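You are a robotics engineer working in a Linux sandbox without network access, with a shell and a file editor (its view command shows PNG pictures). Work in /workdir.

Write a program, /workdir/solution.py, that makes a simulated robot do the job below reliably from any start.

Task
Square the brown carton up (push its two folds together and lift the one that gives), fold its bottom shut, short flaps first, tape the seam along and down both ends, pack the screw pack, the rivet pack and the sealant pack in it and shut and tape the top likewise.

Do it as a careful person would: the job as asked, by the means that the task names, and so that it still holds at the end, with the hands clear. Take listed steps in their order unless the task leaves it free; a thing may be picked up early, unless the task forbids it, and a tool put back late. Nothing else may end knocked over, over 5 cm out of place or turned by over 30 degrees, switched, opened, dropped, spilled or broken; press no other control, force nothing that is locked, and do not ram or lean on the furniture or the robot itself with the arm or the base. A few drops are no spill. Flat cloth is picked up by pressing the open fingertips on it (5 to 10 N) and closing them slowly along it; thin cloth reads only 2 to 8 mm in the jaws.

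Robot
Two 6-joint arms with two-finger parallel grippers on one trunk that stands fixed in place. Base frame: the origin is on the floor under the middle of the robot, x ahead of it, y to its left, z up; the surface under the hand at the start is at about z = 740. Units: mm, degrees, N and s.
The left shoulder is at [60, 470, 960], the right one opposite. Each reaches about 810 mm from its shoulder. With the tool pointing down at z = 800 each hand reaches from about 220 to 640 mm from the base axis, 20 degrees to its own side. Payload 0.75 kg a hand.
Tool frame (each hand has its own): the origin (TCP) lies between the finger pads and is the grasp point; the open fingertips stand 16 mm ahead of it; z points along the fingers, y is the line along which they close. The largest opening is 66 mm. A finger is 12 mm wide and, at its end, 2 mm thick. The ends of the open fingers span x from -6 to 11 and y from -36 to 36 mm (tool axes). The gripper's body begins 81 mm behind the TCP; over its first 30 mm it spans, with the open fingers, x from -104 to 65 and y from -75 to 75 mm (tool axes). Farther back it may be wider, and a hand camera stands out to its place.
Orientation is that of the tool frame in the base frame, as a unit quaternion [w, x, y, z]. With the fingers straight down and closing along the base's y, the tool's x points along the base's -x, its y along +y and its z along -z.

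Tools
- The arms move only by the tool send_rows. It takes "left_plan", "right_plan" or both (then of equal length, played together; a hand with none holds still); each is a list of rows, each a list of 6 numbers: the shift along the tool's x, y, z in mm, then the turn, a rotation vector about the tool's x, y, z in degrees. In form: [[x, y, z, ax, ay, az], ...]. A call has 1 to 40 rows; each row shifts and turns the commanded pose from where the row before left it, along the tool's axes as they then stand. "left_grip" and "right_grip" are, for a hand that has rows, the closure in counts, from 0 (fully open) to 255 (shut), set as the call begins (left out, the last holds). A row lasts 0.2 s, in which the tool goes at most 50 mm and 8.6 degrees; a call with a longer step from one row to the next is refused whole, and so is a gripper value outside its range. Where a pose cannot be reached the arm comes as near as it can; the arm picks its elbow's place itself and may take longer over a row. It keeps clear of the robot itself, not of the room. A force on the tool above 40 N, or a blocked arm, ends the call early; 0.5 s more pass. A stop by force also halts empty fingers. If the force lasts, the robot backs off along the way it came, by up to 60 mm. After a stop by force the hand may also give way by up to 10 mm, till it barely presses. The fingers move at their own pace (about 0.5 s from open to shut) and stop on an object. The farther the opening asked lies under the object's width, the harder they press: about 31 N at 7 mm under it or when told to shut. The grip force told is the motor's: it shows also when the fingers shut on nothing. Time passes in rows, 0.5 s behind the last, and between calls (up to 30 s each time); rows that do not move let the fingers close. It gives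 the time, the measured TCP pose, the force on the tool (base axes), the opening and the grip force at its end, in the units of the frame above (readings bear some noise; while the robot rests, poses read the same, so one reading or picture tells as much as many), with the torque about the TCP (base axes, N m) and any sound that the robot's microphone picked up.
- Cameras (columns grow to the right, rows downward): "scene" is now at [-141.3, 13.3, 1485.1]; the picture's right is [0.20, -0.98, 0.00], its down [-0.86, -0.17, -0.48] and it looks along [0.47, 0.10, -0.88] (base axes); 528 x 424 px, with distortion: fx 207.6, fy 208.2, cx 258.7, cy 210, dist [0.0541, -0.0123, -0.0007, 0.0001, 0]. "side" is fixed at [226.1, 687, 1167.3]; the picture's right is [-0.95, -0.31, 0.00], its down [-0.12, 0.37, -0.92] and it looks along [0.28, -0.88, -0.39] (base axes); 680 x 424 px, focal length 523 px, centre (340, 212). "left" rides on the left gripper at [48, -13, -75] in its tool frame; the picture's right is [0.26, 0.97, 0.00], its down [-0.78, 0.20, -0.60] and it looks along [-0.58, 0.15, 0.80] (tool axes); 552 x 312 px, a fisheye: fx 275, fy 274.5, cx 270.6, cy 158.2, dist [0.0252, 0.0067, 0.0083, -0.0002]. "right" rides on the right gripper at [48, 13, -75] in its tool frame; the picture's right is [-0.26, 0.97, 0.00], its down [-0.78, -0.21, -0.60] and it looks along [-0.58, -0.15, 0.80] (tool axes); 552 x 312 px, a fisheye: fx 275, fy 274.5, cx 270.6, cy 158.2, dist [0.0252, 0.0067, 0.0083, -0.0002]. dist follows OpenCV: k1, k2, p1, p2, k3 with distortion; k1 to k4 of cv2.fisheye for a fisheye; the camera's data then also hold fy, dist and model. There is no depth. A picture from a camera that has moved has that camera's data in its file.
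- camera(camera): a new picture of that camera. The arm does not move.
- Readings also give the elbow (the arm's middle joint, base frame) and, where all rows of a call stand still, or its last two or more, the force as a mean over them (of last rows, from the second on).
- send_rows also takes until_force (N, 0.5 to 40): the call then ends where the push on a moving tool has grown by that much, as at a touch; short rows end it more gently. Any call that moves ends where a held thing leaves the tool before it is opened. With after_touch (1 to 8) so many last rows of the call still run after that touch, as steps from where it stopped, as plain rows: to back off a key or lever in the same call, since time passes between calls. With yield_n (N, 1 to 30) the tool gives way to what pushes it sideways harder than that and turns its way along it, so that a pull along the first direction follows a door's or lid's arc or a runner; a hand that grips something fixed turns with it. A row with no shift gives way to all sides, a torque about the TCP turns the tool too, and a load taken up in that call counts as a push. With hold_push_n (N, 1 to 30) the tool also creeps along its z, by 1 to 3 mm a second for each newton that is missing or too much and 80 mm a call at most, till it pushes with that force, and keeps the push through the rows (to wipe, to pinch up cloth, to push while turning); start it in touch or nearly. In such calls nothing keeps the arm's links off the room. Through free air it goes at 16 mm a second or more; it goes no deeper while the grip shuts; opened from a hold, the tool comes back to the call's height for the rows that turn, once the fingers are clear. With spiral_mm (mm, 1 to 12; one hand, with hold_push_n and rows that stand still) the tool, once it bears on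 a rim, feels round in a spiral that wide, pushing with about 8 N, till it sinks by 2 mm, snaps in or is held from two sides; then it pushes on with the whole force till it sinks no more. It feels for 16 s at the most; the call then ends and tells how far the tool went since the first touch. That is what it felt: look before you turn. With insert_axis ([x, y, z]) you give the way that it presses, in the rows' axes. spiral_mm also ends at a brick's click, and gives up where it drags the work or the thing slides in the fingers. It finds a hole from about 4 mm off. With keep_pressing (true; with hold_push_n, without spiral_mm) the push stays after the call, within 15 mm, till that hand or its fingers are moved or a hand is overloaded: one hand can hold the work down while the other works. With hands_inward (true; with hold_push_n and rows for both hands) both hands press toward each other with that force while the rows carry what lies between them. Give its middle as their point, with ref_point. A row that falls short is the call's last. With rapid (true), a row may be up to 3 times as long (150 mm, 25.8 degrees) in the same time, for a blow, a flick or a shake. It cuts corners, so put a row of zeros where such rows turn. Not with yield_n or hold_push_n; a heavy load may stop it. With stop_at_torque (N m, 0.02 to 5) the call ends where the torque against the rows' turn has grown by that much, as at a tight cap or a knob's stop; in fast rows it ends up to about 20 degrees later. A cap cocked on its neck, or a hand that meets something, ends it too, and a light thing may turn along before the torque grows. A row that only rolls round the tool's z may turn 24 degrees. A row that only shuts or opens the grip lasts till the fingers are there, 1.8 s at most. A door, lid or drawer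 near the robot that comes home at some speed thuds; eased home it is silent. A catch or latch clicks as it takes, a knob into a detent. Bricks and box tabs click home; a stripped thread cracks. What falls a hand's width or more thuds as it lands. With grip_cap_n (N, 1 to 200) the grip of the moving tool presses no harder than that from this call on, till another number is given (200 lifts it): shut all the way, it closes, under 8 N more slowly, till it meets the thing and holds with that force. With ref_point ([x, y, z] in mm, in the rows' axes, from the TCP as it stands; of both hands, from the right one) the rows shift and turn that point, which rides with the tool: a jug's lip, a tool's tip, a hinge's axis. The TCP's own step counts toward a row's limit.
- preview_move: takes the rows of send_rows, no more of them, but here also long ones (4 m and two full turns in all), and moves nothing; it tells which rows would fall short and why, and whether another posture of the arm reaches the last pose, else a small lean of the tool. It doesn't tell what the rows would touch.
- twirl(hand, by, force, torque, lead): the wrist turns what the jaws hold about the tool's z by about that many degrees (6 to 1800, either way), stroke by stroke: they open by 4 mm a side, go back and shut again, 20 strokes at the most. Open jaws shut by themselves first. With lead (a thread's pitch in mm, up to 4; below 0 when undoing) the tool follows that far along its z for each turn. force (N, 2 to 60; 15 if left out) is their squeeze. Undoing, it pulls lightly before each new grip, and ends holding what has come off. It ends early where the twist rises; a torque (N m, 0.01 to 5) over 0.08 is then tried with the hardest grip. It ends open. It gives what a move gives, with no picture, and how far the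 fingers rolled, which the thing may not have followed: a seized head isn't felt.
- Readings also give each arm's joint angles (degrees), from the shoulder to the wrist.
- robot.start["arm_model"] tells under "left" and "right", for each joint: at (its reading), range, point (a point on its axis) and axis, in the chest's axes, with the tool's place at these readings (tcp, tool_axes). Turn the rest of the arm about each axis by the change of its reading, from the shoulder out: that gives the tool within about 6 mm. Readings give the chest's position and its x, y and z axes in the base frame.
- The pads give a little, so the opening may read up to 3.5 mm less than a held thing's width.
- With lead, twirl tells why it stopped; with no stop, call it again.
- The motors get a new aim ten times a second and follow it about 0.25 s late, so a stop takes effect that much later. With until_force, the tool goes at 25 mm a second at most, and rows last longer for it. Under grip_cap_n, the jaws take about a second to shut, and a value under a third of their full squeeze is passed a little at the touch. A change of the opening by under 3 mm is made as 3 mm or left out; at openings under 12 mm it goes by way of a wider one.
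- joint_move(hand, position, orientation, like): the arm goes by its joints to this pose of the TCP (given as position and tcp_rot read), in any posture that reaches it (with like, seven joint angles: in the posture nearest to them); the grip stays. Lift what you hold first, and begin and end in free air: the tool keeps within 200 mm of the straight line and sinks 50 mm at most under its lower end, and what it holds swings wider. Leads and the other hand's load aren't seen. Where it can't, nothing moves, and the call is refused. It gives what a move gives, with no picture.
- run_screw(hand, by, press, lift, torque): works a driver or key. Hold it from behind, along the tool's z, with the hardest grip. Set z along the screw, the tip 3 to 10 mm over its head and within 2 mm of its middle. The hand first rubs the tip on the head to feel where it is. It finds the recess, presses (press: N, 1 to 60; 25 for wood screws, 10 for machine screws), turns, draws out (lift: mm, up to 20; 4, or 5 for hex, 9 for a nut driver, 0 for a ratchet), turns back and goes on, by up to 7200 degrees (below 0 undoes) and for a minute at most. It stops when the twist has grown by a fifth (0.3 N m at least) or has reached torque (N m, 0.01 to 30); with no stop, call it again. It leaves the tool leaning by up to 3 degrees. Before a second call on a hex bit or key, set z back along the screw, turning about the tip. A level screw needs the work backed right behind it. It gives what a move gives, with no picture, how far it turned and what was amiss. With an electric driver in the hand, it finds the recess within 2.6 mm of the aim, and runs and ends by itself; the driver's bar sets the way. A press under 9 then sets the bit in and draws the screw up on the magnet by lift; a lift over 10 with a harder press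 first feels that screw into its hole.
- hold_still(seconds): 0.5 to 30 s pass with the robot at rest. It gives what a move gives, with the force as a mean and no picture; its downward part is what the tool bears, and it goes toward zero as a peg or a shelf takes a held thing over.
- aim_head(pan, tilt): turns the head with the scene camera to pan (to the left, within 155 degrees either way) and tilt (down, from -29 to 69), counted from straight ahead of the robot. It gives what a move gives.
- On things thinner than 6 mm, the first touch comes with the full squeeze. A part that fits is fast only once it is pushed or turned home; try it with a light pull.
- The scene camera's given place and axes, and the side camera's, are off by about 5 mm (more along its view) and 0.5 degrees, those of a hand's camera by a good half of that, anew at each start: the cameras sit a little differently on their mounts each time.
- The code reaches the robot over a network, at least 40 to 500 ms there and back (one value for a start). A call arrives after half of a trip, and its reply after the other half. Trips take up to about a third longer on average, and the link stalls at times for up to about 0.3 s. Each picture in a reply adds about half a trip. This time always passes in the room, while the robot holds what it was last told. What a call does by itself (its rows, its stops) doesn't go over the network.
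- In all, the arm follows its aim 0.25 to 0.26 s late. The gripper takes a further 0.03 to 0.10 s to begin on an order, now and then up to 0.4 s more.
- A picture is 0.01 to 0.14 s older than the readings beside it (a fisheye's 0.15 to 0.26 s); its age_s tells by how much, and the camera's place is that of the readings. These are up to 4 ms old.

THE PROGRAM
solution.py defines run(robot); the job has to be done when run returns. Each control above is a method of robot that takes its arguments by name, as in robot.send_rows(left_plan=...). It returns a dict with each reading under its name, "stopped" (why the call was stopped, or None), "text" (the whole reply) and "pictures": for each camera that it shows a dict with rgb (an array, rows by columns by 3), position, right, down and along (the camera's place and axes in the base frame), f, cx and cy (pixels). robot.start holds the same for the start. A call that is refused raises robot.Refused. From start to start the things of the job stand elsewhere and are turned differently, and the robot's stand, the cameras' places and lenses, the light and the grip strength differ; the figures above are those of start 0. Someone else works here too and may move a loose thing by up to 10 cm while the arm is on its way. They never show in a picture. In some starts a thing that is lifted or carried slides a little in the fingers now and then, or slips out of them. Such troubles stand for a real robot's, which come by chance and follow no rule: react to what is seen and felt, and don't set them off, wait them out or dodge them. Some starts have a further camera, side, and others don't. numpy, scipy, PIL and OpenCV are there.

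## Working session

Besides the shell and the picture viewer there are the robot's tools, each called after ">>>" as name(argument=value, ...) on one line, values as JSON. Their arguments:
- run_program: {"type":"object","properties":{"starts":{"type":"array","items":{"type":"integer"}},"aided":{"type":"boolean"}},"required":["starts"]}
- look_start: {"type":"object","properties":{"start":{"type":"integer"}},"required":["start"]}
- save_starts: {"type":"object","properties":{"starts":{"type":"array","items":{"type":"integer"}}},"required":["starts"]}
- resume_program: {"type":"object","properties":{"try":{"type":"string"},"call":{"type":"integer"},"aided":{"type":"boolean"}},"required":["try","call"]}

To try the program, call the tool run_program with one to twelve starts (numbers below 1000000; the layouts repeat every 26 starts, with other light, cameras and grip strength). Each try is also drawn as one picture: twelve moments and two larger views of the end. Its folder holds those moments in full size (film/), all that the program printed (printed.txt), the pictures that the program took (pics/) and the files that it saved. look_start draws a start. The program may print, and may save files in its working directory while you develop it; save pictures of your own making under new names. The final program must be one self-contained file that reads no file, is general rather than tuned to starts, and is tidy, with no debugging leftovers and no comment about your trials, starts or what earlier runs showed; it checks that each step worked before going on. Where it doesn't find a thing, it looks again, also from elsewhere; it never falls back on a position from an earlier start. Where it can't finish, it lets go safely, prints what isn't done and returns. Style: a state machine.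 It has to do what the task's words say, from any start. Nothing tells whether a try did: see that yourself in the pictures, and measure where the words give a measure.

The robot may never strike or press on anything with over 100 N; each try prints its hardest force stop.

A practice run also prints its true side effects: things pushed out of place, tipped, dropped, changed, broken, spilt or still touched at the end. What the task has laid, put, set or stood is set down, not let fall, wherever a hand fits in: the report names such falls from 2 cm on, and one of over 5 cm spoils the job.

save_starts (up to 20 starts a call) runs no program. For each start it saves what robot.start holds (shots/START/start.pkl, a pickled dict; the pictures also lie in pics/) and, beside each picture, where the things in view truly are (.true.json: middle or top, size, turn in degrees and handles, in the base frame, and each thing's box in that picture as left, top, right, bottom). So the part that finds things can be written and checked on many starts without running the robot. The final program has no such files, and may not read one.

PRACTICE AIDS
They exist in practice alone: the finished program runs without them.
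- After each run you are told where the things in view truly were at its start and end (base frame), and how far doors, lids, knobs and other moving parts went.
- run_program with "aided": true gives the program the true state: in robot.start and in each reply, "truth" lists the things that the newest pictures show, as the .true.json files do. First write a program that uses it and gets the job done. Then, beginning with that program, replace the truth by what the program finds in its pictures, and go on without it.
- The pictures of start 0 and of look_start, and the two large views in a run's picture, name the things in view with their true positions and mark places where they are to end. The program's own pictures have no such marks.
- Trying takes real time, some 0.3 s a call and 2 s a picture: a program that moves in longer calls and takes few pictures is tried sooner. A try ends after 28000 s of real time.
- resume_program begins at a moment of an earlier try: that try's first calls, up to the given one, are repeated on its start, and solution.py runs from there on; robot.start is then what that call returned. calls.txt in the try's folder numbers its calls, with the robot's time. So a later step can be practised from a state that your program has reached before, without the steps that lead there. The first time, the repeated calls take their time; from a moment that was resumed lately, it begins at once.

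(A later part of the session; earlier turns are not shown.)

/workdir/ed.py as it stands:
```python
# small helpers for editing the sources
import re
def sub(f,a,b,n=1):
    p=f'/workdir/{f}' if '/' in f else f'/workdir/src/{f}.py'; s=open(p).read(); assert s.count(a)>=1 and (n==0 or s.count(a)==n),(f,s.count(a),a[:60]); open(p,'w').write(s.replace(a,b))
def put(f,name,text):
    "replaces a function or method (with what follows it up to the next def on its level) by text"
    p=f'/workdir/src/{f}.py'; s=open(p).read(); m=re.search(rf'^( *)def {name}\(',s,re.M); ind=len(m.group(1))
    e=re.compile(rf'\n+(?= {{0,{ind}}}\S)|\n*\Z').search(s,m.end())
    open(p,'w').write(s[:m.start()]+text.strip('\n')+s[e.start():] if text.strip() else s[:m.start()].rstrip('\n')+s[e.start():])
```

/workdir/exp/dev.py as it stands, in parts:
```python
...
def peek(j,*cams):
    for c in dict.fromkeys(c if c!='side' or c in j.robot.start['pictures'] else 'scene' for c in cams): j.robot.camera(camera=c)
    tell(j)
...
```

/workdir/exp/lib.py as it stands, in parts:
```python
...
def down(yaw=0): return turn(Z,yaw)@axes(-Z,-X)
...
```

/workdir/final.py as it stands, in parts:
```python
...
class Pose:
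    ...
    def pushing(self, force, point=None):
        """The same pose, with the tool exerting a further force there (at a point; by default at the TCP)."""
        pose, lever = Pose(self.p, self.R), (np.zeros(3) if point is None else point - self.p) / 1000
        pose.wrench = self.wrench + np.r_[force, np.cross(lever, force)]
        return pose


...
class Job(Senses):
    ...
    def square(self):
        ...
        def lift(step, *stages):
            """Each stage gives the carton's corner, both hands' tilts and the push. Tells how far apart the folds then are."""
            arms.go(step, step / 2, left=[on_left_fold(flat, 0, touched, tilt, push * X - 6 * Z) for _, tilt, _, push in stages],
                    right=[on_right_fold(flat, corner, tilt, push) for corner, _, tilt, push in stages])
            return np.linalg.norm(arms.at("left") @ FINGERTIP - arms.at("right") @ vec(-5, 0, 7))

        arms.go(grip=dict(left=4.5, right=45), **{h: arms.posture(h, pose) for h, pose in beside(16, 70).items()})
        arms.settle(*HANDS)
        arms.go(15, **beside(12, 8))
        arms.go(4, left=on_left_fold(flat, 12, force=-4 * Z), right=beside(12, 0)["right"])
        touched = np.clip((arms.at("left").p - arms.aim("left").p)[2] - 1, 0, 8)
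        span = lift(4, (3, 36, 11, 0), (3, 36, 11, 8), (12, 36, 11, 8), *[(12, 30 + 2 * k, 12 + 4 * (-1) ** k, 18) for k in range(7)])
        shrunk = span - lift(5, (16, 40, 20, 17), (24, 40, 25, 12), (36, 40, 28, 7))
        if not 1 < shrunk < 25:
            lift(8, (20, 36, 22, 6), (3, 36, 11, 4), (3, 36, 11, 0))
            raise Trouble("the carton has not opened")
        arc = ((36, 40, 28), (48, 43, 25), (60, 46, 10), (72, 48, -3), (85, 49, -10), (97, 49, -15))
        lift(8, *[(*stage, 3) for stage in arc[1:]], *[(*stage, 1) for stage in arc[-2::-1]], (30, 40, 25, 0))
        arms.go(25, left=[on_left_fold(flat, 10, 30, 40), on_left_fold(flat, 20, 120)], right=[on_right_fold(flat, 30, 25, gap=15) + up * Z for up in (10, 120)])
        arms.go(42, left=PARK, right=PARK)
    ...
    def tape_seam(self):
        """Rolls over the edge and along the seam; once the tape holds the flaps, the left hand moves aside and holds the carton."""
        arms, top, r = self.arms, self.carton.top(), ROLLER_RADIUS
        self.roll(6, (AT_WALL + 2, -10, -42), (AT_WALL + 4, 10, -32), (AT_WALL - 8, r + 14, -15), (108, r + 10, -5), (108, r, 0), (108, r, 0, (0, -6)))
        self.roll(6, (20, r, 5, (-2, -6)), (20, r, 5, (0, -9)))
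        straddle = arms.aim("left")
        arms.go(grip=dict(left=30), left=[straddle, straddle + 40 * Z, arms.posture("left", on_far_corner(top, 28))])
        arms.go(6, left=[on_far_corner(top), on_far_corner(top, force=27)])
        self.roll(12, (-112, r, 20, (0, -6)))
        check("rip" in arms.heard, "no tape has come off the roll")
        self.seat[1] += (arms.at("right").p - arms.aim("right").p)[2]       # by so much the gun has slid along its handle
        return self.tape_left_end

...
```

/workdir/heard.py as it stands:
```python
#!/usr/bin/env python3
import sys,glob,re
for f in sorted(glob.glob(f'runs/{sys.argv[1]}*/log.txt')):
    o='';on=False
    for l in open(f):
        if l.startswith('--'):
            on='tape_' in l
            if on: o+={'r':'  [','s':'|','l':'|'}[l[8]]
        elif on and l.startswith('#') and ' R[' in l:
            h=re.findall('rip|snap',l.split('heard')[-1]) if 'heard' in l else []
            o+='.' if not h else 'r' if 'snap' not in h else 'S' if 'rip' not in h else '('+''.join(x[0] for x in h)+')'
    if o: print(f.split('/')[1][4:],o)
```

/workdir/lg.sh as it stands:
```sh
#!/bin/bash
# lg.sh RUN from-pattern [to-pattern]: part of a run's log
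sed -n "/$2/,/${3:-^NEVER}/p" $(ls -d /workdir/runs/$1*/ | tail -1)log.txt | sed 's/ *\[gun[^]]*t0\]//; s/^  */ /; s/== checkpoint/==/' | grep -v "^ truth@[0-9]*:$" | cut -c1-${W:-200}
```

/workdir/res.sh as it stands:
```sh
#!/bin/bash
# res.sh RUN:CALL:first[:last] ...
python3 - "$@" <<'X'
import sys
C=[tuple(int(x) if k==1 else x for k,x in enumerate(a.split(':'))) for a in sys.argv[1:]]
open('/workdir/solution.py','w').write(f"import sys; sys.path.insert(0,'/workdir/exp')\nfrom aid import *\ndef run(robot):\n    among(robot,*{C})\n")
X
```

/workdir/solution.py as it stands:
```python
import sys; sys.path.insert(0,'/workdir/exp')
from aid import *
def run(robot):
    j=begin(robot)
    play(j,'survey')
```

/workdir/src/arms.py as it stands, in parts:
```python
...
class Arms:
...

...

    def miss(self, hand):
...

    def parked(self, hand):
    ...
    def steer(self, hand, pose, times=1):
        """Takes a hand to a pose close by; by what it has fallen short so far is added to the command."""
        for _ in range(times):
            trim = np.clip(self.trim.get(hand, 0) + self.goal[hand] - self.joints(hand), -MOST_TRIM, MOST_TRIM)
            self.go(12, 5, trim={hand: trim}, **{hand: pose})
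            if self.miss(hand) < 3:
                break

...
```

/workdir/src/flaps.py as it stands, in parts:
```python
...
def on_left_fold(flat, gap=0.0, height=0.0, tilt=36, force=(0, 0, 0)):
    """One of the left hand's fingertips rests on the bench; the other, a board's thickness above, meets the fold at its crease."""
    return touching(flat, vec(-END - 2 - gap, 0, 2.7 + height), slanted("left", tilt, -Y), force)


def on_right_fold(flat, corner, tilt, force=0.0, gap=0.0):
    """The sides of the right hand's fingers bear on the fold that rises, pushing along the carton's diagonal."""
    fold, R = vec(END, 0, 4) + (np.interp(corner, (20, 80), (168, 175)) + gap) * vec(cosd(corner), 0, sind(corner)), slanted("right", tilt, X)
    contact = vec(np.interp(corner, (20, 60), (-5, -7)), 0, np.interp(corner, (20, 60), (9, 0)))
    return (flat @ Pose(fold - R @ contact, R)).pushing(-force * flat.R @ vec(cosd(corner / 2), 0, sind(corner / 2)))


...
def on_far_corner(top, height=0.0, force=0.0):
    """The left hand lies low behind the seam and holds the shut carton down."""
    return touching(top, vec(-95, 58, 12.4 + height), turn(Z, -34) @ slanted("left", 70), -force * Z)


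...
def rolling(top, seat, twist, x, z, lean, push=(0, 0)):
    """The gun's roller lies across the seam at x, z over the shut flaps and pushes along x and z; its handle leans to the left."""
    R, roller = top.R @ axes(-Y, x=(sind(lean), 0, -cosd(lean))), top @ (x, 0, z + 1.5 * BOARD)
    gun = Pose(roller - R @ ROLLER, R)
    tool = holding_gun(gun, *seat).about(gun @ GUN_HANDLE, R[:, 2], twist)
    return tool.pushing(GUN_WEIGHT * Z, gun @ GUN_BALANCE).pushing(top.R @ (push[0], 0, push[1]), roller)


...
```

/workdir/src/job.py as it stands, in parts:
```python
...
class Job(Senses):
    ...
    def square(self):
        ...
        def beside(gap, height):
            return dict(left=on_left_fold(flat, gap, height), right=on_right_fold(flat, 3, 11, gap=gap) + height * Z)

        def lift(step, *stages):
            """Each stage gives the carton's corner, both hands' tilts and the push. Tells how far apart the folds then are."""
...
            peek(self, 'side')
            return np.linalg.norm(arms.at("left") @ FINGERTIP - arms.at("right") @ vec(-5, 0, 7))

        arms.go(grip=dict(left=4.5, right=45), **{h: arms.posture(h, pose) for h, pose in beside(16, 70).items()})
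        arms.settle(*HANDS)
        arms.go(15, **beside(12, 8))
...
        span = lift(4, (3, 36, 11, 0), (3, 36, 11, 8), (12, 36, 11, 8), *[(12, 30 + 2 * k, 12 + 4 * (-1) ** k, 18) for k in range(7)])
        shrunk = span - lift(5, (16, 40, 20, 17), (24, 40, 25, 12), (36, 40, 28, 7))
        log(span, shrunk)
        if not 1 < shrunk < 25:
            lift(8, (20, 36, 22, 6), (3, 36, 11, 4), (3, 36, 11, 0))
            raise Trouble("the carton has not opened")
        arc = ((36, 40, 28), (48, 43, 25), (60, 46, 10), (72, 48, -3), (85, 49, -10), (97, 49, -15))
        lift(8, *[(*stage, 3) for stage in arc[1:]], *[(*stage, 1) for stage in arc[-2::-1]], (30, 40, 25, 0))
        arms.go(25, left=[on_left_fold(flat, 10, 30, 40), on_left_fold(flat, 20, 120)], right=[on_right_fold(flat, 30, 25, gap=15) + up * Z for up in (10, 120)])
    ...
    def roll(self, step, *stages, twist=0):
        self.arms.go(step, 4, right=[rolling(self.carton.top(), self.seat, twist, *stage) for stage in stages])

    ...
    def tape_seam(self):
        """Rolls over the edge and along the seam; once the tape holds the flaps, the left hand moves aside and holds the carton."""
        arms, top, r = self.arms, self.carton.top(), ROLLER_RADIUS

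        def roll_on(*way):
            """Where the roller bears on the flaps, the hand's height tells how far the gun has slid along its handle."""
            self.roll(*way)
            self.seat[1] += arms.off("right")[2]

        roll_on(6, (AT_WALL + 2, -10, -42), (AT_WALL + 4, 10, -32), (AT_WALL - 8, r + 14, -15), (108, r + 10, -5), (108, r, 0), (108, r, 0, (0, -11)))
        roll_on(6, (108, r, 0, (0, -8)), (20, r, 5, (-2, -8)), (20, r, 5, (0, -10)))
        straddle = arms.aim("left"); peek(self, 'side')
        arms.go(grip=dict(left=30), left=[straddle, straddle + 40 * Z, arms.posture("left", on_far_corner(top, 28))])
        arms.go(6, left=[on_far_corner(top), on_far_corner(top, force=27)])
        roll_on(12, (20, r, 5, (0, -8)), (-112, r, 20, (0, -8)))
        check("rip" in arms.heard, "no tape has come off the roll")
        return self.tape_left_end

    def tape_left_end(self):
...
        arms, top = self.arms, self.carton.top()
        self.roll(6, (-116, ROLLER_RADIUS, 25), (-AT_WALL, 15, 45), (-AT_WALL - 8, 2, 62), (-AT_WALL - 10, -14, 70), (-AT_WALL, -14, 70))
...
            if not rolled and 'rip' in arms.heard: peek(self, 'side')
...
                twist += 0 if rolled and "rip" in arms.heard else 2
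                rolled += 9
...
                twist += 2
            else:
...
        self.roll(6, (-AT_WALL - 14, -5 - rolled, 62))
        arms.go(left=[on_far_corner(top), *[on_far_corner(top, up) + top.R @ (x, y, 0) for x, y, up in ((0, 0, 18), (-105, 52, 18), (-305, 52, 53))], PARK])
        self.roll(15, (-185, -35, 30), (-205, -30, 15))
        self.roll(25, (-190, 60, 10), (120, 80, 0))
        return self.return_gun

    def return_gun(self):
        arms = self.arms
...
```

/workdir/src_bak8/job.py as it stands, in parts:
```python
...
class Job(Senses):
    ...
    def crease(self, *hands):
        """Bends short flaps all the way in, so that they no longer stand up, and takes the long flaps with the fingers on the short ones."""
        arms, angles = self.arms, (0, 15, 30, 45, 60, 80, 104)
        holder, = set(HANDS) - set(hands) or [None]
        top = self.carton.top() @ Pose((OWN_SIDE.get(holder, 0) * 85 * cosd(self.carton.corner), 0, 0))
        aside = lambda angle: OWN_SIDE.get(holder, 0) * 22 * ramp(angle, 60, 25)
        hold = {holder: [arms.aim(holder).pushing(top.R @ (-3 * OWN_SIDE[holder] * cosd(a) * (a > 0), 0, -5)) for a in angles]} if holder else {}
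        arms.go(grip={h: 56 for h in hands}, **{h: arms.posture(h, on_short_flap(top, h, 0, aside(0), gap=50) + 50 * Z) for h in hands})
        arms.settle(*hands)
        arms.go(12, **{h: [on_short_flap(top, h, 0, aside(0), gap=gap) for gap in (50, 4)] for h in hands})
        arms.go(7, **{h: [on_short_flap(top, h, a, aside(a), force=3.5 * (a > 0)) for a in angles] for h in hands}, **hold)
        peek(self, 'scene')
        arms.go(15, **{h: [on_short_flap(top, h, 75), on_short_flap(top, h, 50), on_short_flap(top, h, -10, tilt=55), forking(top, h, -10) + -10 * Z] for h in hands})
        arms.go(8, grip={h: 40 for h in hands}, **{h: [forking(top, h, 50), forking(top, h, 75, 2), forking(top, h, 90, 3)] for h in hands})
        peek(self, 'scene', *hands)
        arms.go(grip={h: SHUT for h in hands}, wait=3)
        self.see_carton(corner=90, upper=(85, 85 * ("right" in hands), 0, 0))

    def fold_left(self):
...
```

```bash
cd /workdir && python3 - <<'E'
from ed import *
sub('arms','''    def miss(self, hand):
        return np.linalg.norm(self.at(hand).p - self.aim(hand).p)
''','''    def off(self, hand):
        return self.at(hand).p - self.aim(hand).p

    def miss(self, hand):
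        return np.linalg.norm(self.off(hand))
''')
sub('job','''(arms.at("right").p - arms.aim("right").p)[2]''','''arms.off("right")[2]''')
sub('job','''            arms.go(step, step / 2, left=[on_left_fold(flat, 0, touched, tilt, push * X - 6 * Z) for _, tilt, _, push in stages],
                    right=[on_right_fold(flat, corner, tilt, push) for corner, _, tilt, push in stages])
''','''            arms.go(step, step / 2, left=[on_left_fold(flat, 0, bench["left"], tilt, push * X - 6 * Z) for _, tilt, _, push in stages],
                    right=[on_right_fold(flat, corner, tilt, push) + bench["right"] * Z for corner, _, tilt, push in stages])
''')
sub('job','''        arms.go(4, left=on_left_fold(flat, 12, force=-4 * Z), right=beside(12, 0)["right"])
        touched = np.clip((arms.at("left").p - arms.aim("left").p)[2] - 1, 0, 8)
''','''        arms.go(4, left=on_left_fold(flat, 12, force=-4 * Z), right=beside(12, -3)["right"].pushing(-7 * Z))
        bench = dict(left=np.clip(arms.off("left")[2] - 1, 0, 8), right=np.clip(arms.off("right")[2] + 1, -8, 3))
''')
put('job','tape_left_end','''
    def tape_left_end(self):
        """The hand twists and shifts the roller to the wall until tape is heard to come off the roll, and then rolls it down."""
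        arms, top = self.arms, self.carton.top()
        self.roll(6, (-116, ROLLER_RADIUS, 25), (-AT_WALL, 15, 45), (-AT_WALL - 8, 2, 62), (-AT_WALL - 10, -14, 70), (-AT_WALL, -14, 70))
        rolled, twist, shift = 0, 0, 2
        while rolled < 40 and shift < 32 and not (rolled and "snap" in arms.heard):
            arms.steer("right", rolling(top, self.seat, twist, shift - AT_WALL, -14 - rolled, 70, (3, 0)))
            if not rolled and 'rip' in arms.heard: peek(self, 'side')
            if rolled or "rip" in arms.heard:
                twist += 0 if rolled and "rip" in arms.heard else 2
                rolled += 9
            elif twist < 6:
                twist += 2
            else:
                twist, shift = twist + 0.5, shift + 3.5
        self.roll(6, (-AT_WALL - 14, -5 - rolled, 62))
        arms.go(left=[on_far_corner(top), *[on_far_corner(top, up) + top.R @ (x, y, 0) for x, y, up in ((0, 0, 18), (-105, 52, 18), (-305, 52, 53))], PARK])
        self.roll(15, (-185, -35, 30), (-205, -30, 15))
        self.roll(25, (-190, 60, 10), (120, 80, 0))
        return self.return_gun
''')
E
grep -n "== .* after \(shift_flat\|tape_seam\|seat_gun\)" runs/097_start48*/log.txt runs/097_start31*/log.txt runs/097_start42*/log.txt | cut -c1-150; ./heard.py 097
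```

```text
runs/097_start48/log.txt:90:== checkpoint 114 after shift_flat
runs/097_start48/log.txt:95:== checkpoint 117 after shift_flat
runs/097_start48/log.txt:129:== checkpoint 145 after shift_flat
runs/097_start48/log.txt:134:== checkpoint 148 after shift_flat
runs/097_start48/log.txt:168:== checkpoint 176 after shift_flat
runs/097_start48/log.txt:173:== checkpoint 179 after shift_flat
runs/097_start31/log.txt:89:== checkpoint 113 after shift_flat
runs/097_start31/log.txt:98:== checkpoint 120 after shift_flat
runs/097_start31/log.txt:103:== checkpoint 123 after shift_flat
runs/097_start31/log.txt:223:== checkpoint 229 after seat_gun
runs/097_start31/log.txt:240:== checkpoint 244 after tape_seam
runs/097_start31/log.txt:313:== checkpoint 310 after seat_gun
runs/097_start31/log.txt:329:== checkpoint 324 after tape_seam
runs/097_start31/log.txt:400:== checkpoint 388 after seat_gun
runs/097_start31/log.txt:417:== checkpoint 404 after tape_seam
runs/097_start31/log.txt:625:== checkpoint 589 after seat_gun
runs/097_start42/log.txt:89:== checkpoint 113 after shift_flat
runs/097_start42/log.txt:98:== checkpoint 120 after shift_flat
runs/097_start42/log.txt:107:== checkpoint 127 after shift_flat
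runs/097_start42/log.txt:112:== checkpoint 130 after shift_flat
runs/097_start42/log.txt:225:== checkpoint 231 after seat_gun
runs/097_start42/log.txt:241:== checkpoint 245 after tape_seam
runs/097_start42/log.txt:447:== checkpoint 428 after seat_gun
runs/097_start42/log.txt:464:== checkpoint 444 after tape_seam
start220   [.r..rr|rrr|..r.r.r.S.  [.r..rr|rrr|..r.r..r.S
start221   [...r.r|rrr|..r.r....S  [..rr.r|rrr|..r.r.r..S
start26   [..r.rr|rrr|..r.r.r.S.  [..rr.r|rrr|.r.r.r.S.
start29   [..r.r.|rrr|..r..rr.S.  [..r.rr|rrr|......r.r.r.S.
start31   [..r.r.r|rrr|.............S.  [..r.r.|rrr|.............S.  [.r...rr|rrr|.............S.  [r
start33   [..rr.r|rrr|.r.rr...S  [.r..rr|rrr|..r.r.r..S
start35   [..rr.r|rrr|.r.r....S  [..r.rr.|rrr|.r.r....S
start40   [.r.r.r|rrr|..r.rr...S  [..rr.r|rrr|..r.r...S.
start42   [..r.rr|rrr|.r.r.r..S  [.(rsr)rr(sr)rr|(sr)rr|.......rr.r..S.
start43   [..r.rr|rrr|.......rr.r..S.  [..rr.r|rrr|.....r.r.r.S.
start44   [..r..r|rrr|..r.r...S.  [..rr.r|rrr|..r.r..rS.
```

```bash
cd /workdir && diff -r src src_bak13 -x __pycache__ | grep -c '^[<>]'; ./res.sh 097_start31:244:tape_left_end:check_seam 097_start48:117:square:stand && ./dry.py 2>&1 | tail -3
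```

```text
32
dry ok, time 71
```

>>> resume_program(try="097_start48", call=117, aided=true)

```text
start 48: the program ran to its end; ended at 279 s after 34 calls; force stops 1, the hardest at 49 N; side effects: parcel screws is still touched; parcel rivets is still touched; parcel sealant is still touched; picture: runs/098_start48/film.png
truly, at the start (base frame, mm): brown carton middle [337.0, -125.0, 742.0], turned -68.0 degrees; screw pack middle [326.0, 148.0, 760.0], turned -61.0 degrees; brown carton inside top [295.0, -142.0, 828.0], turned -68.0 degrees; rivet pack middle [425.0, 275.0, 758.0], turned -95.0 degrees; sealant pack middle [475.0, 166.0, 757.0], turned -85.0 degrees; brown carton left wall middle [324.0, -93.0, 749.0], turned to 2.0 degrees (shut 90.0, open 0.0); brown carton left bottom flap middle [240.0, -126.0, 749.0], turned to 0.0 degrees (shut 90.0, open 0.0); brown carton front bottom flap middle [249.0, -160.0, 742.0], turned to 0.0 degrees (shut 90.0, open 0.0); brown carton left top flap middle [407.0, -60.0, 749.0], turned to 0.0 degrees (shut 90.0, open 0.0); brown carton front top flap middle [424.0, -91.0, 742.0], turned to 0.0 degrees (shut 90.0, open 0.0); brown carton back wall middle [399.0, -283.0, 752.0], turned to 178.0 degrees (shut 90.0, open 0.0); brown carton back bottom flap middle [312.0, -318.0, 752.0], turned to 0.0 degrees (shut 90.0, open 0.0); brown carton back top flap middle [486.0, -249.0, 752.0], turned to 0.0 degrees (shut 90.0, open 0.0); red tape gun middle [411.0, -460.0, 769.0], turned -9.0 degrees
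truly, at the end (base frame, mm): brown carton middle [430.0, -90.0, 742.0], turned -77.0 degrees; screw pack middle [79.0, -88.0, 853.0], turned -91.0 degrees; brown carton inside top [387.0, -100.0, 828.0], turned -77.0 degrees; rivet pack middle [83.0, 1.0, 851.0], turned -91.0 degrees; sealant pack middle [83.0, 91.0, 850.0], turned -91.0 degrees; brown carton back bottom flap middle [376.0, -277.0, 752.0], turned to 0.0 degrees (shut 90.0, open 0.0); brown carton right bottom flap middle [388.0, -310.0, 745.0], turned to -0.0 degrees (shut 90.0, open 0.0); brown carton back wall middle [468.0, -256.0, 752.0], turned to 178.0 degrees (shut 90.0, open 0.0); brown carton front bottom flap middle [339.0, -111.0, 742.0], turned to 0.0 degrees (shut 90.0, open 0.0); brown carton left bottom flap middle [335.0, -76.0, 749.0], turned to 0.0 degrees (shut 90.0, open 0.0); red tape gun middle [410.0, -460.0, 769.0], turned -9.0 degrees; brown carton back top flap middle [559.0, -236.0, 752.0], turned to -1.0 degrees (shut 90.0, open 0.0); brown carton left wall middle [423.0, -56.0, 749.0], turned to 2.0 degrees (shut 90.0, open 0.0); brown carton front top flap middle [522.0, -70.0, 742.0], turned to 0.0 degrees (shut 90.0, open 0.0); brown carton left top flap middle [510.0, -36.0, 749.0], turned to 0.0 degrees (shut 90.0, open 0.0); orange crew t-shirt middle [733.0, -453.0, 784.0], its own corners (two of the hem, then the upper outer ends) [[827.0, -445.0, 743.0], [723.0, -472.0, 742.0], [814.0, -324.0, 752.0], [802.0, -512.0, 741.0]], the middle of its top edge [623.0, -421.0, 744.0], 12% lying open
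truly, parts that move: brown carton left wall turns from 90 (shut) to 0 (open) degrees: 2 at the start, 2 to 2 on the way, 2 at the end; brown carton left bottom flap turns from 90 (shut) to 0 (open) degrees: 0 at the start, 0 to 0 on the way, 0 at the end; brown carton front bottom flap turns from 90 (shut) to 0 (open) degrees: 0 at the start, 0 to 0 on the way, 0 at the end; brown carton left top flap turns from 90 (shut) to 0 (open) degrees: 0 at the start, 0 to 0 on the way, 0 at the end; brown carton front top flap turns from 90 (shut) to 0 (open) degrees: 0 at the start, 0 to 0 on the way, 0 at the end; brown carton back wall turns from 90 (shut) to 0 (open) degrees: 178 at the start, 178 to 178 on the way, 178 at the end; brown carton back bottom flap turns from 90 (shut) to 0 (open) degrees: 0 at the start, 0 to 0 on the way, 0 at the end; brown carton back top flap turns from 90 (shut) to 0 (open) degrees: 0 at the start, -1 to 0 on the way, -1 at the end
```

>>> resume_program(try="097_start31", call=244, aided=true)

```text
start 31: the program ran to its end; ended at 642 s after 35 calls; force stops 0; side effects: parcel screws is still touched; parcel rivets is still touched; parcel sealant is still touched; picture: runs/099_start31/film.png
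truly, at the start (base frame, mm): brown carton middle [507.0, -209.0, 742.0], turned -95.0 degrees; screw pack middle [311.0, 74.0, 760.0], turned 59.0 degrees; brown carton inside top [462.0, -205.0, 828.0], turned -95.0 degrees; rivet pack middle [382.0, 189.0, 758.0], turned -88.0 degrees; sealant pack middle [483.0, 64.0, 757.0], turned -86.0 degrees; brown carton left bottom flap middle [420.0, -166.0, 749.0], turned to 0.0 degrees (shut 90.0, open 0.0); brown carton front bottom flap middle [413.0, -201.0, 742.0], turned to 0.0 degrees (shut 90.0, open 0.0); brown carton left wall middle [510.0, -174.0, 749.0], turned to 2.0 degrees (shut 90.0, open 0.0); brown carton back bottom flap middle [399.0, -370.0, 752.0], turned to 0.0 degrees (shut 90.0, open 0.0); brown carton back wall middle [493.0, -378.0, 752.0], turned to 178.0 degrees (shut 90.0, open 0.0); brown carton right bottom flap middle [400.0, -406.0, 745.0], turned to -0.0 degrees (shut 90.0, open 0.0); brown carton left top flap middle [599.0, -181.0, 749.0], turned to 0.0 degrees (shut 90.0, open 0.0); brown carton front top flap middle [600.0, -216.0, 742.0], turned to 0.0 degrees (shut 90.0, open 0.0); brown carton back top flap middle [586.0, -386.0, 752.0], turned to 0.0 degrees (shut 90.0, open 0.0); carton leaflet middle [744.0, -62.0, 873.0], turned -72.0 degrees; red tape gun middle [459.0, -568.0, 769.0], turned 3.0 degrees
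truly, at the end (base frame, mm): brown carton middle [347.0, -209.0, 876.0], turned -64.0 degrees; screw pack middle [87.0, -91.0, 853.0], turned 90.0 degrees; brown carton inside top [425.0, -171.0, 921.0], turned -64.0 degrees; rivet pack middle [81.0, -2.0, 851.0], turned -90.0 degrees; sealant pack middle [80.0, 89.0, 850.0], turned -91.0 degrees; brown carton right bottom flap middle [462.0, -243.0, 923.0], turned to 90.0 degrees (shut 90.0, open 0.0); brown carton right wall middle [480.0, -283.0, 876.0], turned to 87.8 degrees (shut 90.0, open 0.0); brown carton front bottom flap middle [386.0, -190.0, 927.0], turned to 90.2 degrees (shut 90.0, open 0.0); brown carton back bottom flap middle [467.0, -157.0, 927.0], turned to 90.3 degrees (shut 90.0, open 0.0); red tape gun middle [459.0, -568.0, 769.0], turned 3.0 degrees; brown carton left bottom flap middle [391.0, -103.0, 923.0], turned to 90.0 degrees (shut 90.0, open 0.0); brown carton right top flap middle [480.0, -283.0, 787.0], turned to 0.3 degrees (shut 90.0, open 0.0)
truly, parts that move: brown carton left bottom flap turns from 90 (shut) to 0 (open) degrees: 0 at the start, 0 to 109.9 on the way, 90 at the end; brown carton front bottom flap turns from 90 (shut) to 0 (open) degrees: 0 at the start, -3.5 to 90.3 on the way, 90.2 at the end; brown carton left wall turns from 90 (shut) to 0 (open) degrees: 2 at the start, 2 to 90.8 on the way, 87.8 at the end; brown carton back bottom flap turns from 90 (shut) to 0 (open) degrees: 0 at the start, -7.4 to 90.3 on the way, 90.3 at the end; brown carton back wall turns from 90 (shut) to 0 (open) degrees: 178 at the start, 89.2 to 178 on the way, 92.2 at the end; brown carton right bottom flap turns from 90 (shut) to 0 (open) degrees: -0 at the start, -0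 to 103.8 on the way, 90 at the end; brown carton left top flap turns from 90 (shut) to 0 (open) degrees: 0 at the start, -0.1 to 0 on the way, -0.1 at the end; brown carton front top flap turns from 90 (shut) to 0 (open) degrees: 0 at the start, -3 to 4.2 on the way, 0.3 at the end
```

```bash
cd /workdir; W=170 ./lg.sh 098_start48 0 14 | head -30; echo ------; W=150 ./lg.sh 099_start31 0 35 | grep -v truth | head -40
```

```text
case ('097_start48', 117, 'square', 'stand')
-- square
#118 t208 L[420 85 826] e[0 -1 0] a0 F[1 0 2] w4 R[482 -371 831] e[2 0 -1] a0 F[1 -1 2] w45
#119 t210 L[421 83 762] e[0 1 -1] a0 F[-3 2 4] w4 R[481 -368 769] e[0 0 -1] a0 F[-1 0 2] w45
#120 t211 L[422 82 758] e[1 0 3] a0 F[-7 9 13] w4 R[477 -367 753] e[-3 1 -6] a1 F[0 1 6] w45
#122 t220 L[398 41 762] e[-24 -30 6] a4 F[1 0 3] w4 R[480 -352 785] e[2 1 3] a0 F[2 0 1] w45
 truth@123: [carton 430 -90 742 y-77 t0]
#124 t224 L[406 52 758] e[-16 -19 1] a3 F[-1 -3 4] w4 R[476 -329 839] e[2 -2 -3] a1 F[2 0 -3] w45
 truth@125: [carton 430 -90 742 y-77 t0]
385.5629050162012 5.039199315826522
#127 t236 L[407 55 757] e[-15 -15 1] a2 F[-6 -1 7] w3 R[479 -336 827] e[3 0 0] a1 F[1 -1 2] w45
 truth@128: [carton 430 -90 742 y-77 t0]
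#129 t238 L[418 87 872] e[-1 -2 -3] a0 F[0 -1 -4] w4 R[480 -349 957] e[3 0 -3] a0 F[0 1 -4] w45
#130 t242 L[372 470 1175] e[-2 0 0] a0 F[0 0 -3] w4 R[375 -471 1176] e[1 -1 1] a0 F[1 1 -2] w45
#135 t250 L[433 -121 1007] e[-4 -3 6] a1 F[-6 8 -2] w66
#138 t256 L[372 470 1174] e[-2 0 -1] a0 F[4 0 3] w66
#139 t260 R[460 -139 1002] e[1 1 0] a0 F[-8 -5 -3] w66
#142 t264 R[375 -469 1175] e[1 1 0] a0 F[4 1 4] w66
 truth@143: [carton 430 -90 742 y-77 t0]
== 144 after square
#145 t267 L[371 471 1172] e[-3 1 -2] a0 F[3 -2 2] w66 R[375 -470 1174] e[1 0 -1] a0 F[4 1 3] w66
 recognise overfold:4305/0.47 overfold:3153/0.23 overfold:3184/0.29 overfold:3560/0.26 shift_fl:5279/0.90 stand:5280/0.91 stand:3368/0.36 stand:3327/0.37
 truth@146: [carton 430 -90 742 y-77 t0]
#148 t275 R[327 -279 858] e[2 0 -2] a0 F[1 1 3] w50
#149 t278 R[324 -277 766] e[0 0 0] a0 F[-2 -1 4] w50 stopped in row 9 (right hand): passed its limit at 49 N 
 truth@150: [carton 430 -90 742 y-77 t0]
== 151 after stand
------
case ('097_start31', 244, 'tape_left_end', 'check_seam')
-- tape_left_end
#246 t567 R[298 137 1002] e[-5 2 -10] a1 F[1 11 -7] w22
#247 t568 R[314 129 1012] e[9 -4 0] a1 F[1 8 -8] w22
#248 t569 R[311 130 1012] e[7 -3 0] a1 F[2 9 -7] w22
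#249 t570 R[303 134 1013] e[-1 0 1] a1 F[1 8 -8] w22
#250 t571 R[303 133 1010] e[-1 0 -1] a0 F[2 7 -7] w22
#251 t572 R[303 132 1013] e[-2 2 2] a0 F[1 11 -7] w22
#252 t573 R[301 130 1014] e[-5 3 3] a1 F[1 13 -5] w22
#253 t574 R[298 128 1015] e[-9 5 4] a2 F[0 14 -6] w22
#254 t575 R[298 126 1017] e[-11 6 6] a2 F[0 16 -3] w22
#255 t576 R[301 121 1012] e[-8 4 1] a1 F[-3 14 -2] w22
#256 t577 R[321 107 1011] e[11 -6 0] a2 F[-1 10 -2] w22
#257 t578 R[334 98 1007] e[22 -12 -3] a3 F[1 9 -3] w22
#258 t579 R[319 102 1009] e[6 -5 -1] a1 F[2 8 -2] w22
#259 t581 R[305 132 1047] e[1 -2 2] a0 F[-2 -9 -3] w22
#260 t589 L[372 472 1175] e[-2 2 0] a1 F[0 -1 -4] w30
#261 t593 R[326 57 1089] e[-3 3 -7] a1 F[2 9 -6] w22 heard: snap
#262 t597 R[445 -303 1204] e[1 1 0] a0 F[5 4 -3] w22
== 263 after tape_left_end
-- return_gun
#264 t602 R[551 -516 1128] e[2 -4 -9] a2 F[-4 0 -4] w22
 seat [-10.5   6.8   0.8  -2.7   1.3] 0.8792536
 true droop -10
#267 t611 R[411 -582 1011] e[1 1 -4] a1 F[-7 2 -6] w22
#268 t617 R[409 -585 777] e[-2 -2 -1] a0 F[1 -1 5] w22
#269 t618 R[409 -585 776] e[-2 -2 -1] a0 F[0 0 2] w44
#270 t625 R[374 -470 1177] e[0 0 2] a0 F[0 -2 -3] w44
== 271 after return_gun
-- check_seam
 recognise True:2467/0.82 False:2392/0.78
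#273 t631 L[345 -27 984] e[-2 -3 7] a1 F[-5 7 -1] w66
#276 t637 L[372 473 1173] e[-2 3 -1] a1 F[4 0 4] w66
#277 t639 L[373 471 1175] e[-1 1 0] a1 F[-3 -1 -5] w66
#278 t640 L[372 472 1174] e[-2 2 -1] a0 F[5 2 3] w66
 tape [158 165 168 166] [109 108 104 104] [95 96 96]
== 279 after check_seam
```

```bash
cd /workdir && grep -n "__add__" -A3 src/base.py; cat roller.py | head -30; ls runs/099_start31/film; W=150 ./lg.sh 097_start31 229 262 | grep -v "^==" | head -44
```

```text
74:    def __add__(self, shift):
75-        return Pose(self.p + shift, self.R)
76-
77-    def inv(self):
#!/usr/bin/env python3
# true roller place in the carton's top frame for each picture of a run
import sys; sys.path.insert(0,'/workdir/exp')
from aid import *
for r in sys.argv[1:]:
  C=None
  for f in sorted(glob.glob(f'/workdir/runs/{r}*/p[0-9]*.pkl')):
    d=pickle.load(open(f,'rb')); S=d['truth']; t=S.get('red tape gun')
    if 'brown carton' in S: C=truth_carton(S,off=0*X)
    if not t or t['centre'][2]<800 or not C or abs(t['tilt']-90)>20: continue
    top=C.top()+1.5*BOARD*Z; c,h=top.inv()@t['centre'],top.inv()@t['handles'][0]
    lean=np.degrees(np.arctan2((c-h)[0],(h-c)[2])-np.arctan2(17.5,94)); R=axes(-Y,x=(sind(lean),0,-cosd(lean)))
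    T=top.inv()@d['at']['right']; tl=np.degrees(np.arctan2(T.R[0,0],-T.R[2,0])); p=c+R@ROLLER; g=T@holding_gun(Pose()).inv()
    print(f.split('/')[-2][:3],f.split('/')[-1][:4],'roller',ints(p),'wall gap %.0f top gap %.0f lean %.0f tool %.0f'%(abs(p[0])-END-BOARD/2-ROLLER_RADIUS,p[2]-ROLLER_RADIUS,lean,tl),'grip off',ints(c+R@GUN_HANDLE-g@GUN_HANDLE),'w%.0f'%d['w']['right'],'carton off',ints((top.inv()@d['state']['carton'].top()).p[:2]))
00_0s.png
01_28s.png
02_57s.png
03_86s.png
04_121s.png
05_152s.png
06_202s.png
07_267s.png
08_340s.png
09_422s.png
10_539s.png
11_642s.png
[-1.4 -1.4  0. ] 7.902594229207864
#116 t238 R[461 -348 825] e[3 -1 0] a1 F[1 0 2] w0
#117 t240 R[457 -348 769] e[0 -1 -2] a0 F[1 0 8] w0
#118 t243 R[486 -341 787] e[0 1 -1] a1 F[0 0 -4] w0
#119 t246 R[375 -470 1174] e[1 0 -1] a0 F[-1 0 -4] w0
-- shift_flat
 truth@121: [carton 448 -107 742 y-81 t0]
 tap [455 -566 769 3] err [-1 2 0] fit 0.95
[-8.2 -5.7  0. ] 0.40661927649517793
-- square
#124 t254 L[419 45 828] e[0 1 2] a0 F[2 0 3] w4 R[496 -412 834] e[3 0 3] a0 F[1 0 2] w45
#125 t256 L[420 43 764] e[0 3 0] a1 F[-4 5 3] w4 R[495 -410 772] e[3 -2 2] a1 F[1 -1 2] w45
#126 t258 L[419 42 757] e[-1 3 1] a0 F[-6 8 12] w4 R[495 -409 764] e[2 -1 3] a0 F[2 1 2] w45
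#128 t268 L[422 28 755] e[1 -1 0] a1 F[2 14 6] w1 R[489 -391 788] e[-1 2 1] a1 F[-2 -15 3] w45
 truth@129: [carton 444 -104 742 y-80 t0] lw=11
#130 t272 L[422 28 755] e[0 -1 0] a0 F[0 7 8] w1 R[486 -373 842] e[1 -6 -4] a1 F[0 -7 0] w45
 truth@131: [carton 444 -104 742 y-80 t0] lw=32 rw=32
408.6772245155601 8.990039046808988
#133 t285 L[422 28 755] e[0 0 0] a0 F[0 1 6] w2 R[489 -379 834] e[2 -2 2] a1 F[0 0 3] w45
 truth@134: [carton 445 -105 742 y-80 t0] lw=28 rw=28
#135 t288 L[414 48 872] e[-4 1 -3] a1 F[0 0 -4] w4 R[489 -392 958] e[0 -3 -2] a1 F[0 -1 -2] w45
#136 t292 L[374 469 1175] e[0 -1 1] a1 F[0 -1 -3] w4 R[373 -473 1176] e[-1 -3 1] a1 F[0 -1 -3] w45
 truth@137: [carton 445 -105 742 y-80 t0] rw=28
 carton [451 -176] y-79 c28 moved [2 -2 1] fit 0.99 err [-4 -3 1 0]
-- stand
#139 t298 R[322 -267 939] e[1 -1 4] a1 F[0 -1 3] w50
#140 t301 R[321 -267 833] e[0 0 0] a0 F[2 0 2] w50
#141 t303 R[384 -255 824] e[2 0 1] a1 F[-2 -1 4] w50
#142 t305 R[385 -255 825] e[3 0 2] a1 F[-2 -2 4] w3
#143 t311 R[481 -211 975] e[2 -4 -1] a0 F[-6 -4 -2] w3
#144 t313 R[484 -210 961] e[4 -3 2] a1 F[2 0 5] w3
#145 t314 R[484 -212 958] e[4 -5 -1] a1 F[2 0 2] w40
#146 t319 R[375 -470 1175] e[1 0 0] a0 F[4 0 5] w40
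 truth@147: [carton 338 -153 876 y-73 t90] rw=46
 carton [409 -186] y-73 c47 moved [9 0 -1] fit 0.86 err [-6 -2 0 0]
-- overfold
#149 t328 L[372 30 970] e[1 1 1] a0 F[0 -1 2] w0 R[504 -284 1063] e[1 -1 1] a1 F[-6 -2 -3] w50
#150 t330 L[350 -19 910] e[3 1 1] a0 F[-4 5 2] w0 R[496 -246 961] e[1 0 2] a0 F[-7 -3 -2] w50
#151 t332 R[497 -246 961] e[2 0 1] a0 F[-4 -2 0] w3
#152 t340 L[317 -30 907] e[-2 -1 -4] a1 F[2 -5 -3] w0 R[493 -166 962] e[-1 3 1] a1 F[8 5 4] w3
#153 t342 L[305 58 970] e[-1 -2 -1] a0 F[3 -4 -4] w0 R[492 -167 961] e[-2 2 2] a1 F[-1 1 7] w3
 truth@154: [carton 320 -174 876 y-72 t90] lw=80 rw=80
 carton [400 -157] y-71 c80 moved [-1 0 1] fit 0.91 err [-4 -2 1 0]
-- fold_left
```

View /workdir/runs/099_start31/film.png

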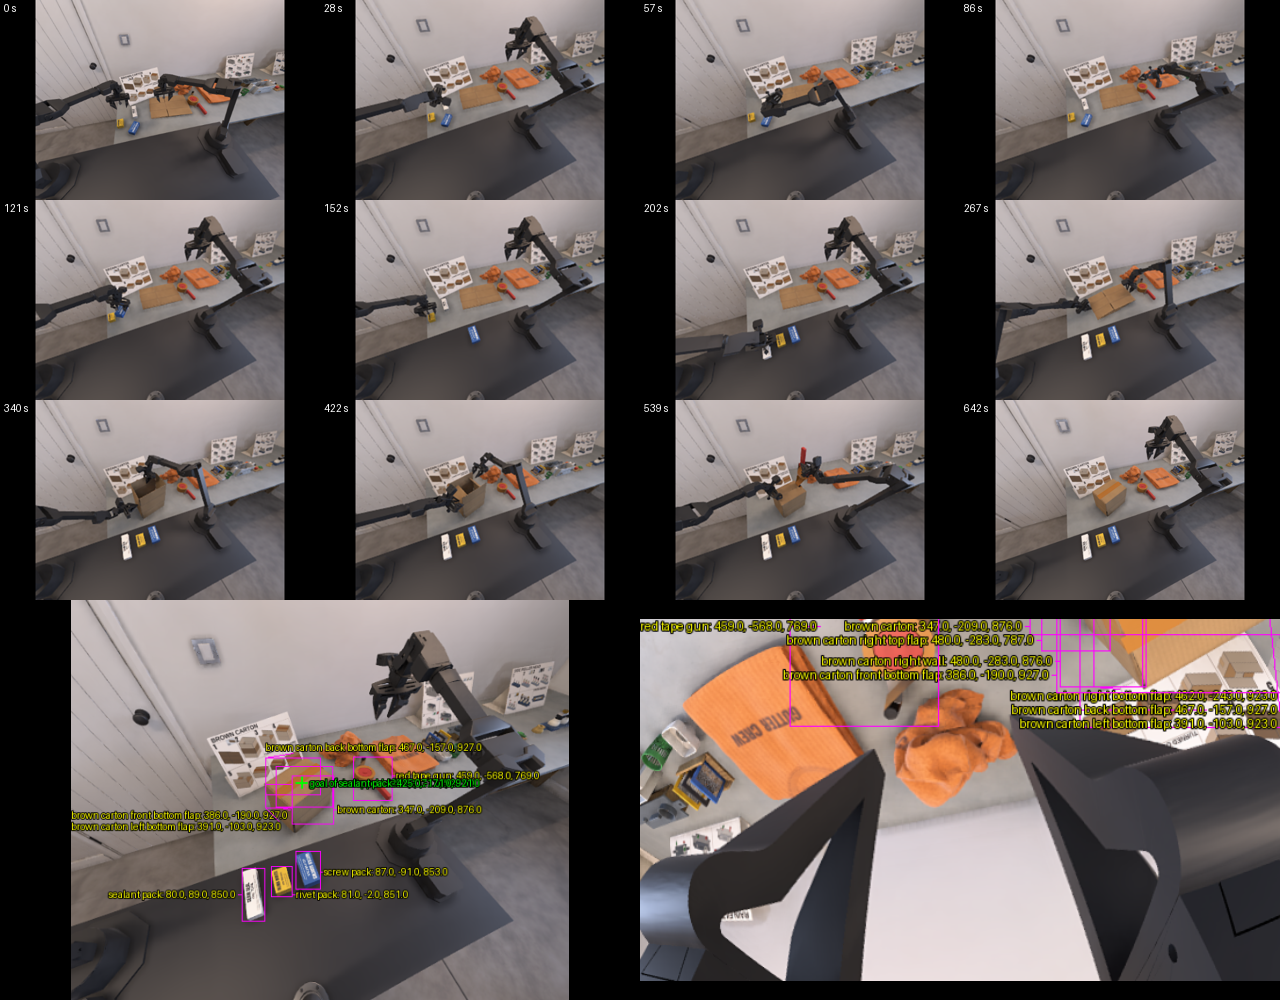

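```bash
cd /workdir && python3 - <<'E'
from ed import *
sub('job','''on_right_fold(flat, corner, tilt, push) + bench["right"] * Z for''','''on_right_fold(flat + bench["right"] * Z, corner, tilt, push) for''')
sub('job','''            if not rolled and 'rip' in arms.heard: peek(self, 'side')
            if rolled or "rip" in arms.heard:
                twist += 0 if rolled and "rip" in arms.heard else 2
                rolled += 9
            elif twist < 6:
                twist += 2
            else:
                twist, shift = twist + 0.5, shift + 3.5
''','''            peek(self, 'scene')
            if rolled or "rip" in arms.heard:
                twist += 0 if rolled and "rip" in arms.heard else 2
                rolled += 9
            else:
                twist, shift = twist + 0.5, shift + 3.5
''')
E
grep -n "def peek" -A8 exp/*.py dev.py 2>/dev/null | head -14
```

```text
exp/dev.py:46:def peek(j,*cams):
exp/dev.py-47-    for c in dict.fromkeys(c if c!='side' or c in j.robot.start['pictures'] else 'scene' for c in cams): j.robot.camera(camera=c)
exp/dev.py-48-    tell(j)
exp/dev.py-49-def tell(j):
exp/dev.py-50-    o=f'   truth@{j.robot.n}:'
exp/dev.py-51-    for n,t in sorted(j.robot.seen.items()):
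exp/dev.py-52-        if 'now' in t and (abs(t['now'])>2.5 and short(n)!='Kw'): o+=f" {short(n)}={t['now']:.0f}"
exp/dev.py-53-        elif n in('brown carton','red tape gun'): o+=f" [{n.split()[-1]} {' '.join(str(int(x)) for x in t['centre'])} y{t['yaw']:.0f} t{t['tilt']:.0f}]"
exp/dev.py-54-    log(o)
```

>>> resume_program(try="097_start31", call=244, aided=true)

```text
start 31: the program ran to its end; ended at 653 s after 50 calls; force stops 0; side effects: parcel screws is still touched; parcel rivets is still touched; parcel sealant is still touched; picture: runs/100_start31/film.png
truly, at the start (base frame, mm): brown carton middle [507.0, -209.0, 742.0], turned -95.0 degrees; screw pack middle [311.0, 74.0, 760.0], turned 59.0 degrees; brown carton inside top [462.0, -205.0, 828.0], turned -95.0 degrees; rivet pack middle [382.0, 189.0, 758.0], turned -88.0 degrees; sealant pack middle [483.0, 64.0, 757.0], turned -86.0 degrees; brown carton left bottom flap middle [420.0, -166.0, 749.0], turned to 0.0 degrees (shut 90.0, open 0.0); brown carton front bottom flap middle [413.0, -201.0, 742.0], turned to 0.0 degrees (shut 90.0, open 0.0); brown carton left wall middle [510.0, -174.0, 749.0], turned to 2.0 degrees (shut 90.0, open 0.0); brown carton back bottom flap middle [399.0, -370.0, 752.0], turned to 0.0 degrees (shut 90.0, open 0.0); brown carton back wall middle [493.0, -378.0, 752.0], turned to 178.0 degrees (shut 90.0, open 0.0); brown carton right bottom flap middle [400.0, -406.0, 745.0], turned to -0.0 degrees (shut 90.0, open 0.0); brown carton left top flap middle [599.0, -181.0, 749.0], turned to 0.0 degrees (shut 90.0, open 0.0); brown carton front top flap middle [600.0, -216.0, 742.0], turned to 0.0 degrees (shut 90.0, open 0.0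); brown carton back top flap middle [586.0, -386.0, 752.0], turned to 0.0 degrees (shut 90.0, open 0.0); carton leaflet middle [744.0, -62.0, 873.0], turned -72.0 degrees; red tape gun middle [459.0, -568.0, 769.0], turned 3.0 degrees
truly, at the end (base frame, mm): brown carton middle [327.0, -185.0, 876.0], turned -72.0 degrees; screw pack middle [87.0, -91.0, 853.0], turned 90.0 degrees; brown carton inside top [409.0, -158.0, 921.0], turned -72.0 degrees; rivet pack middle [81.0, -2.0, 851.0], turned -90.0 degrees; sealant pack middle [80.0, 89.0, 850.0], turned -91.0 degrees; brown carton right bottom flap middle [436.0, -235.0, 923.0], turned to 90.0 degrees (shut 90.0, open 0.0); brown carton right wall middle [448.0, -277.0, 876.0], turned to 87.7 degrees (shut 90.0, open 0.0); brown carton front bottom flap middle [368.0, -172.0, 927.0], turned to 90.2 degrees (shut 90.0, open 0.0); brown carton back bottom flap middle [453.0, -151.0, 927.0], turned to 90.3 degrees (shut 90.0, open 0.0); red tape gun middle [457.0, -566.0, 769.0], turned 3.0 degrees; brown carton right top flap middle [448.0, -277.0, 787.0], turned to 0.3 degrees (shut 90.0, open 0.0)
truly, parts that move: brown carton left bottom flap turns from 90 (shut) to 0 (open) degrees: 0 at the start, 0 to 90 on the way, 90 at the end; brown carton front bottom flap turns from 90 (shut) to 0 (open) degrees: 0 at the start, 0 to 90.3 on the way, 90.2 at the end; brown carton left wall turns from 90 (shut) to 0 (open) degrees: 2 at the start, 2 to 87.7 on the way, 87.7 at the end; brown carton back bottom flap turns from 90 (shut) to 0 (open) degrees: 0 at the start, 0 to 90.3 on the way, 90.3 at the end; brown carton back wall turns from 90 (shut) to 0 (open) degrees: 178 at the start, 92.3 to 178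 on the way, 92.3 at the end; brown carton right bottom flap turns from 90 (shut) to 0 (open) degrees: -0 at the start, -0 to 90 on the way, 90 at the end; brown carton left top flap turns from 90 (shut) to 0 (open) degrees: 0 at the start, -0.1 to 0 on the way, -0.1 at the end; brown carton front top flap turns from 90 (shut) to 0 (open) degrees: 0 at the start, 0 to 0.6 on the way, 0.6 at the end
```

>>> resume_program(try="097_start48", call=117, aided=true)

```text
start 48: the program ran to its end; ended at 269 s after 25 calls; force stops 0; side effects: parcel screws is still touched; parcel rivets is still touched; parcel sealant is still touched; picture: runs/101_start48/film.png
truly, at the start (base frame, mm): brown carton middle [337.0, -125.0, 742.0], turned -68.0 degrees; screw pack middle [326.0, 148.0, 760.0], turned -61.0 degrees; brown carton inside top [295.0, -142.0, 828.0], turned -68.0 degrees; rivet pack middle [425.0, 275.0, 758.0], turned -95.0 degrees; sealant pack middle [475.0, 166.0, 757.0], turned -85.0 degrees; brown carton left wall middle [324.0, -93.0, 749.0], turned to 2.0 degrees (shut 90.0, open 0.0); brown carton left bottom flap middle [240.0, -126.0, 749.0], turned to 0.0 degrees (shut 90.0, open 0.0); brown carton front bottom flap middle [249.0, -160.0, 742.0], turned to 0.0 degrees (shut 90.0, open 0.0); brown carton left top flap middle [407.0, -60.0, 749.0], turned to 0.0 degrees (shut 90.0, open 0.0); brown carton front top flap middle [424.0, -91.0, 742.0], turned to 0.0 degrees (shut 90.0, open 0.0); brown carton back wall middle [399.0, -283.0, 752.0], turned to 178.0 degrees (shut 90.0, open 0.0); brown carton back bottom flap middle [312.0, -318.0, 752.0], turned to 0.0 degrees (shut 90.0, open 0.0); brown carton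 back top flap middle [486.0, -249.0, 752.0], turned to 0.0 degrees (shut 90.0, open 0.0); red tape gun middle [411.0, -460.0, 769.0], turned -9.0 degrees
truly, at the end (base frame, mm): brown carton middle [330.0, -155.0, 876.0], turned -74.0 degrees; screw pack middle [79.0, -88.0, 853.0], turned -91.0 degrees; brown carton inside top [413.0, -130.0, 921.0], turned -74.0 degrees; rivet pack middle [83.0, 1.0, 851.0], turned -91.0 degrees; sealant pack middle [83.0, 91.0, 850.0], turned -91.0 degrees; brown carton right bottom flap middle [441.0, -309.0, 966.0], turned to -0.0 degrees (shut 90.0, open 0.0); brown carton back bottom flap middle [485.0, -230.0, 970.0], turned to 1.1 degrees (shut 90.0, open 0.0); brown carton right wall middle [441.0, -309.0, 876.0], turned to 47.0 degrees (shut 90.0, open 0.0); brown carton front bottom flap middle [330.0, -155.0, 970.0], turned to 0.4 degrees (shut 90.0, open 0.0); brown carton back wall middle [486.0, -230.0, 876.0], turned to 133.0 degrees (shut 90.0, open 0.0); red tape gun middle [410.0, -460.0, 769.0], turned -9.0 degrees; brown carton right top flap middle [441.0, -309.0, 787.0], turned to 0.3 degrees (shut 90.0, open 0.0)
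truly, parts that move: brown carton left wall turns from 90 (shut) to 0 (open) degrees: 2 at the start, 2 to 59.5 on the way, 47 at the end; brown carton left bottom flap turns from 90 (shut) to 0 (open) degrees: 0 at the start, 0 to 0 on the way, 0 at the end; brown carton front bottom flap turns from 90 (shut) to 0 (open) degrees: 0 at the start, 0 to 0.4 on the way, 0.4 at the end; brown carton left top flap turns from 90 (shut) to 0 (open) degrees: 0 at the start, -0.2 to 0 on the way, -0.2 at the end; brown carton front top flap turns from 90 (shut) to 0 (open) degrees: 0 at the start, 0 to 1.5 on the way, 1.3 at the end; brown carton back wall turns from 90 (shut) to 0 (open) degrees: 178 at the start, 120.5 to 178 on the way, 133 at the end; brown carton back bottom flap turns from 90 (shut) to 0 (open) degrees: 0 at the start, -8.1 to 1.1 on the way, 1.1 at the end; brown carton back top flap turns from 90 (shut) to 0 (open) degrees: 0 at the start, -1 to 0 on the way, -0.2 at the end
```

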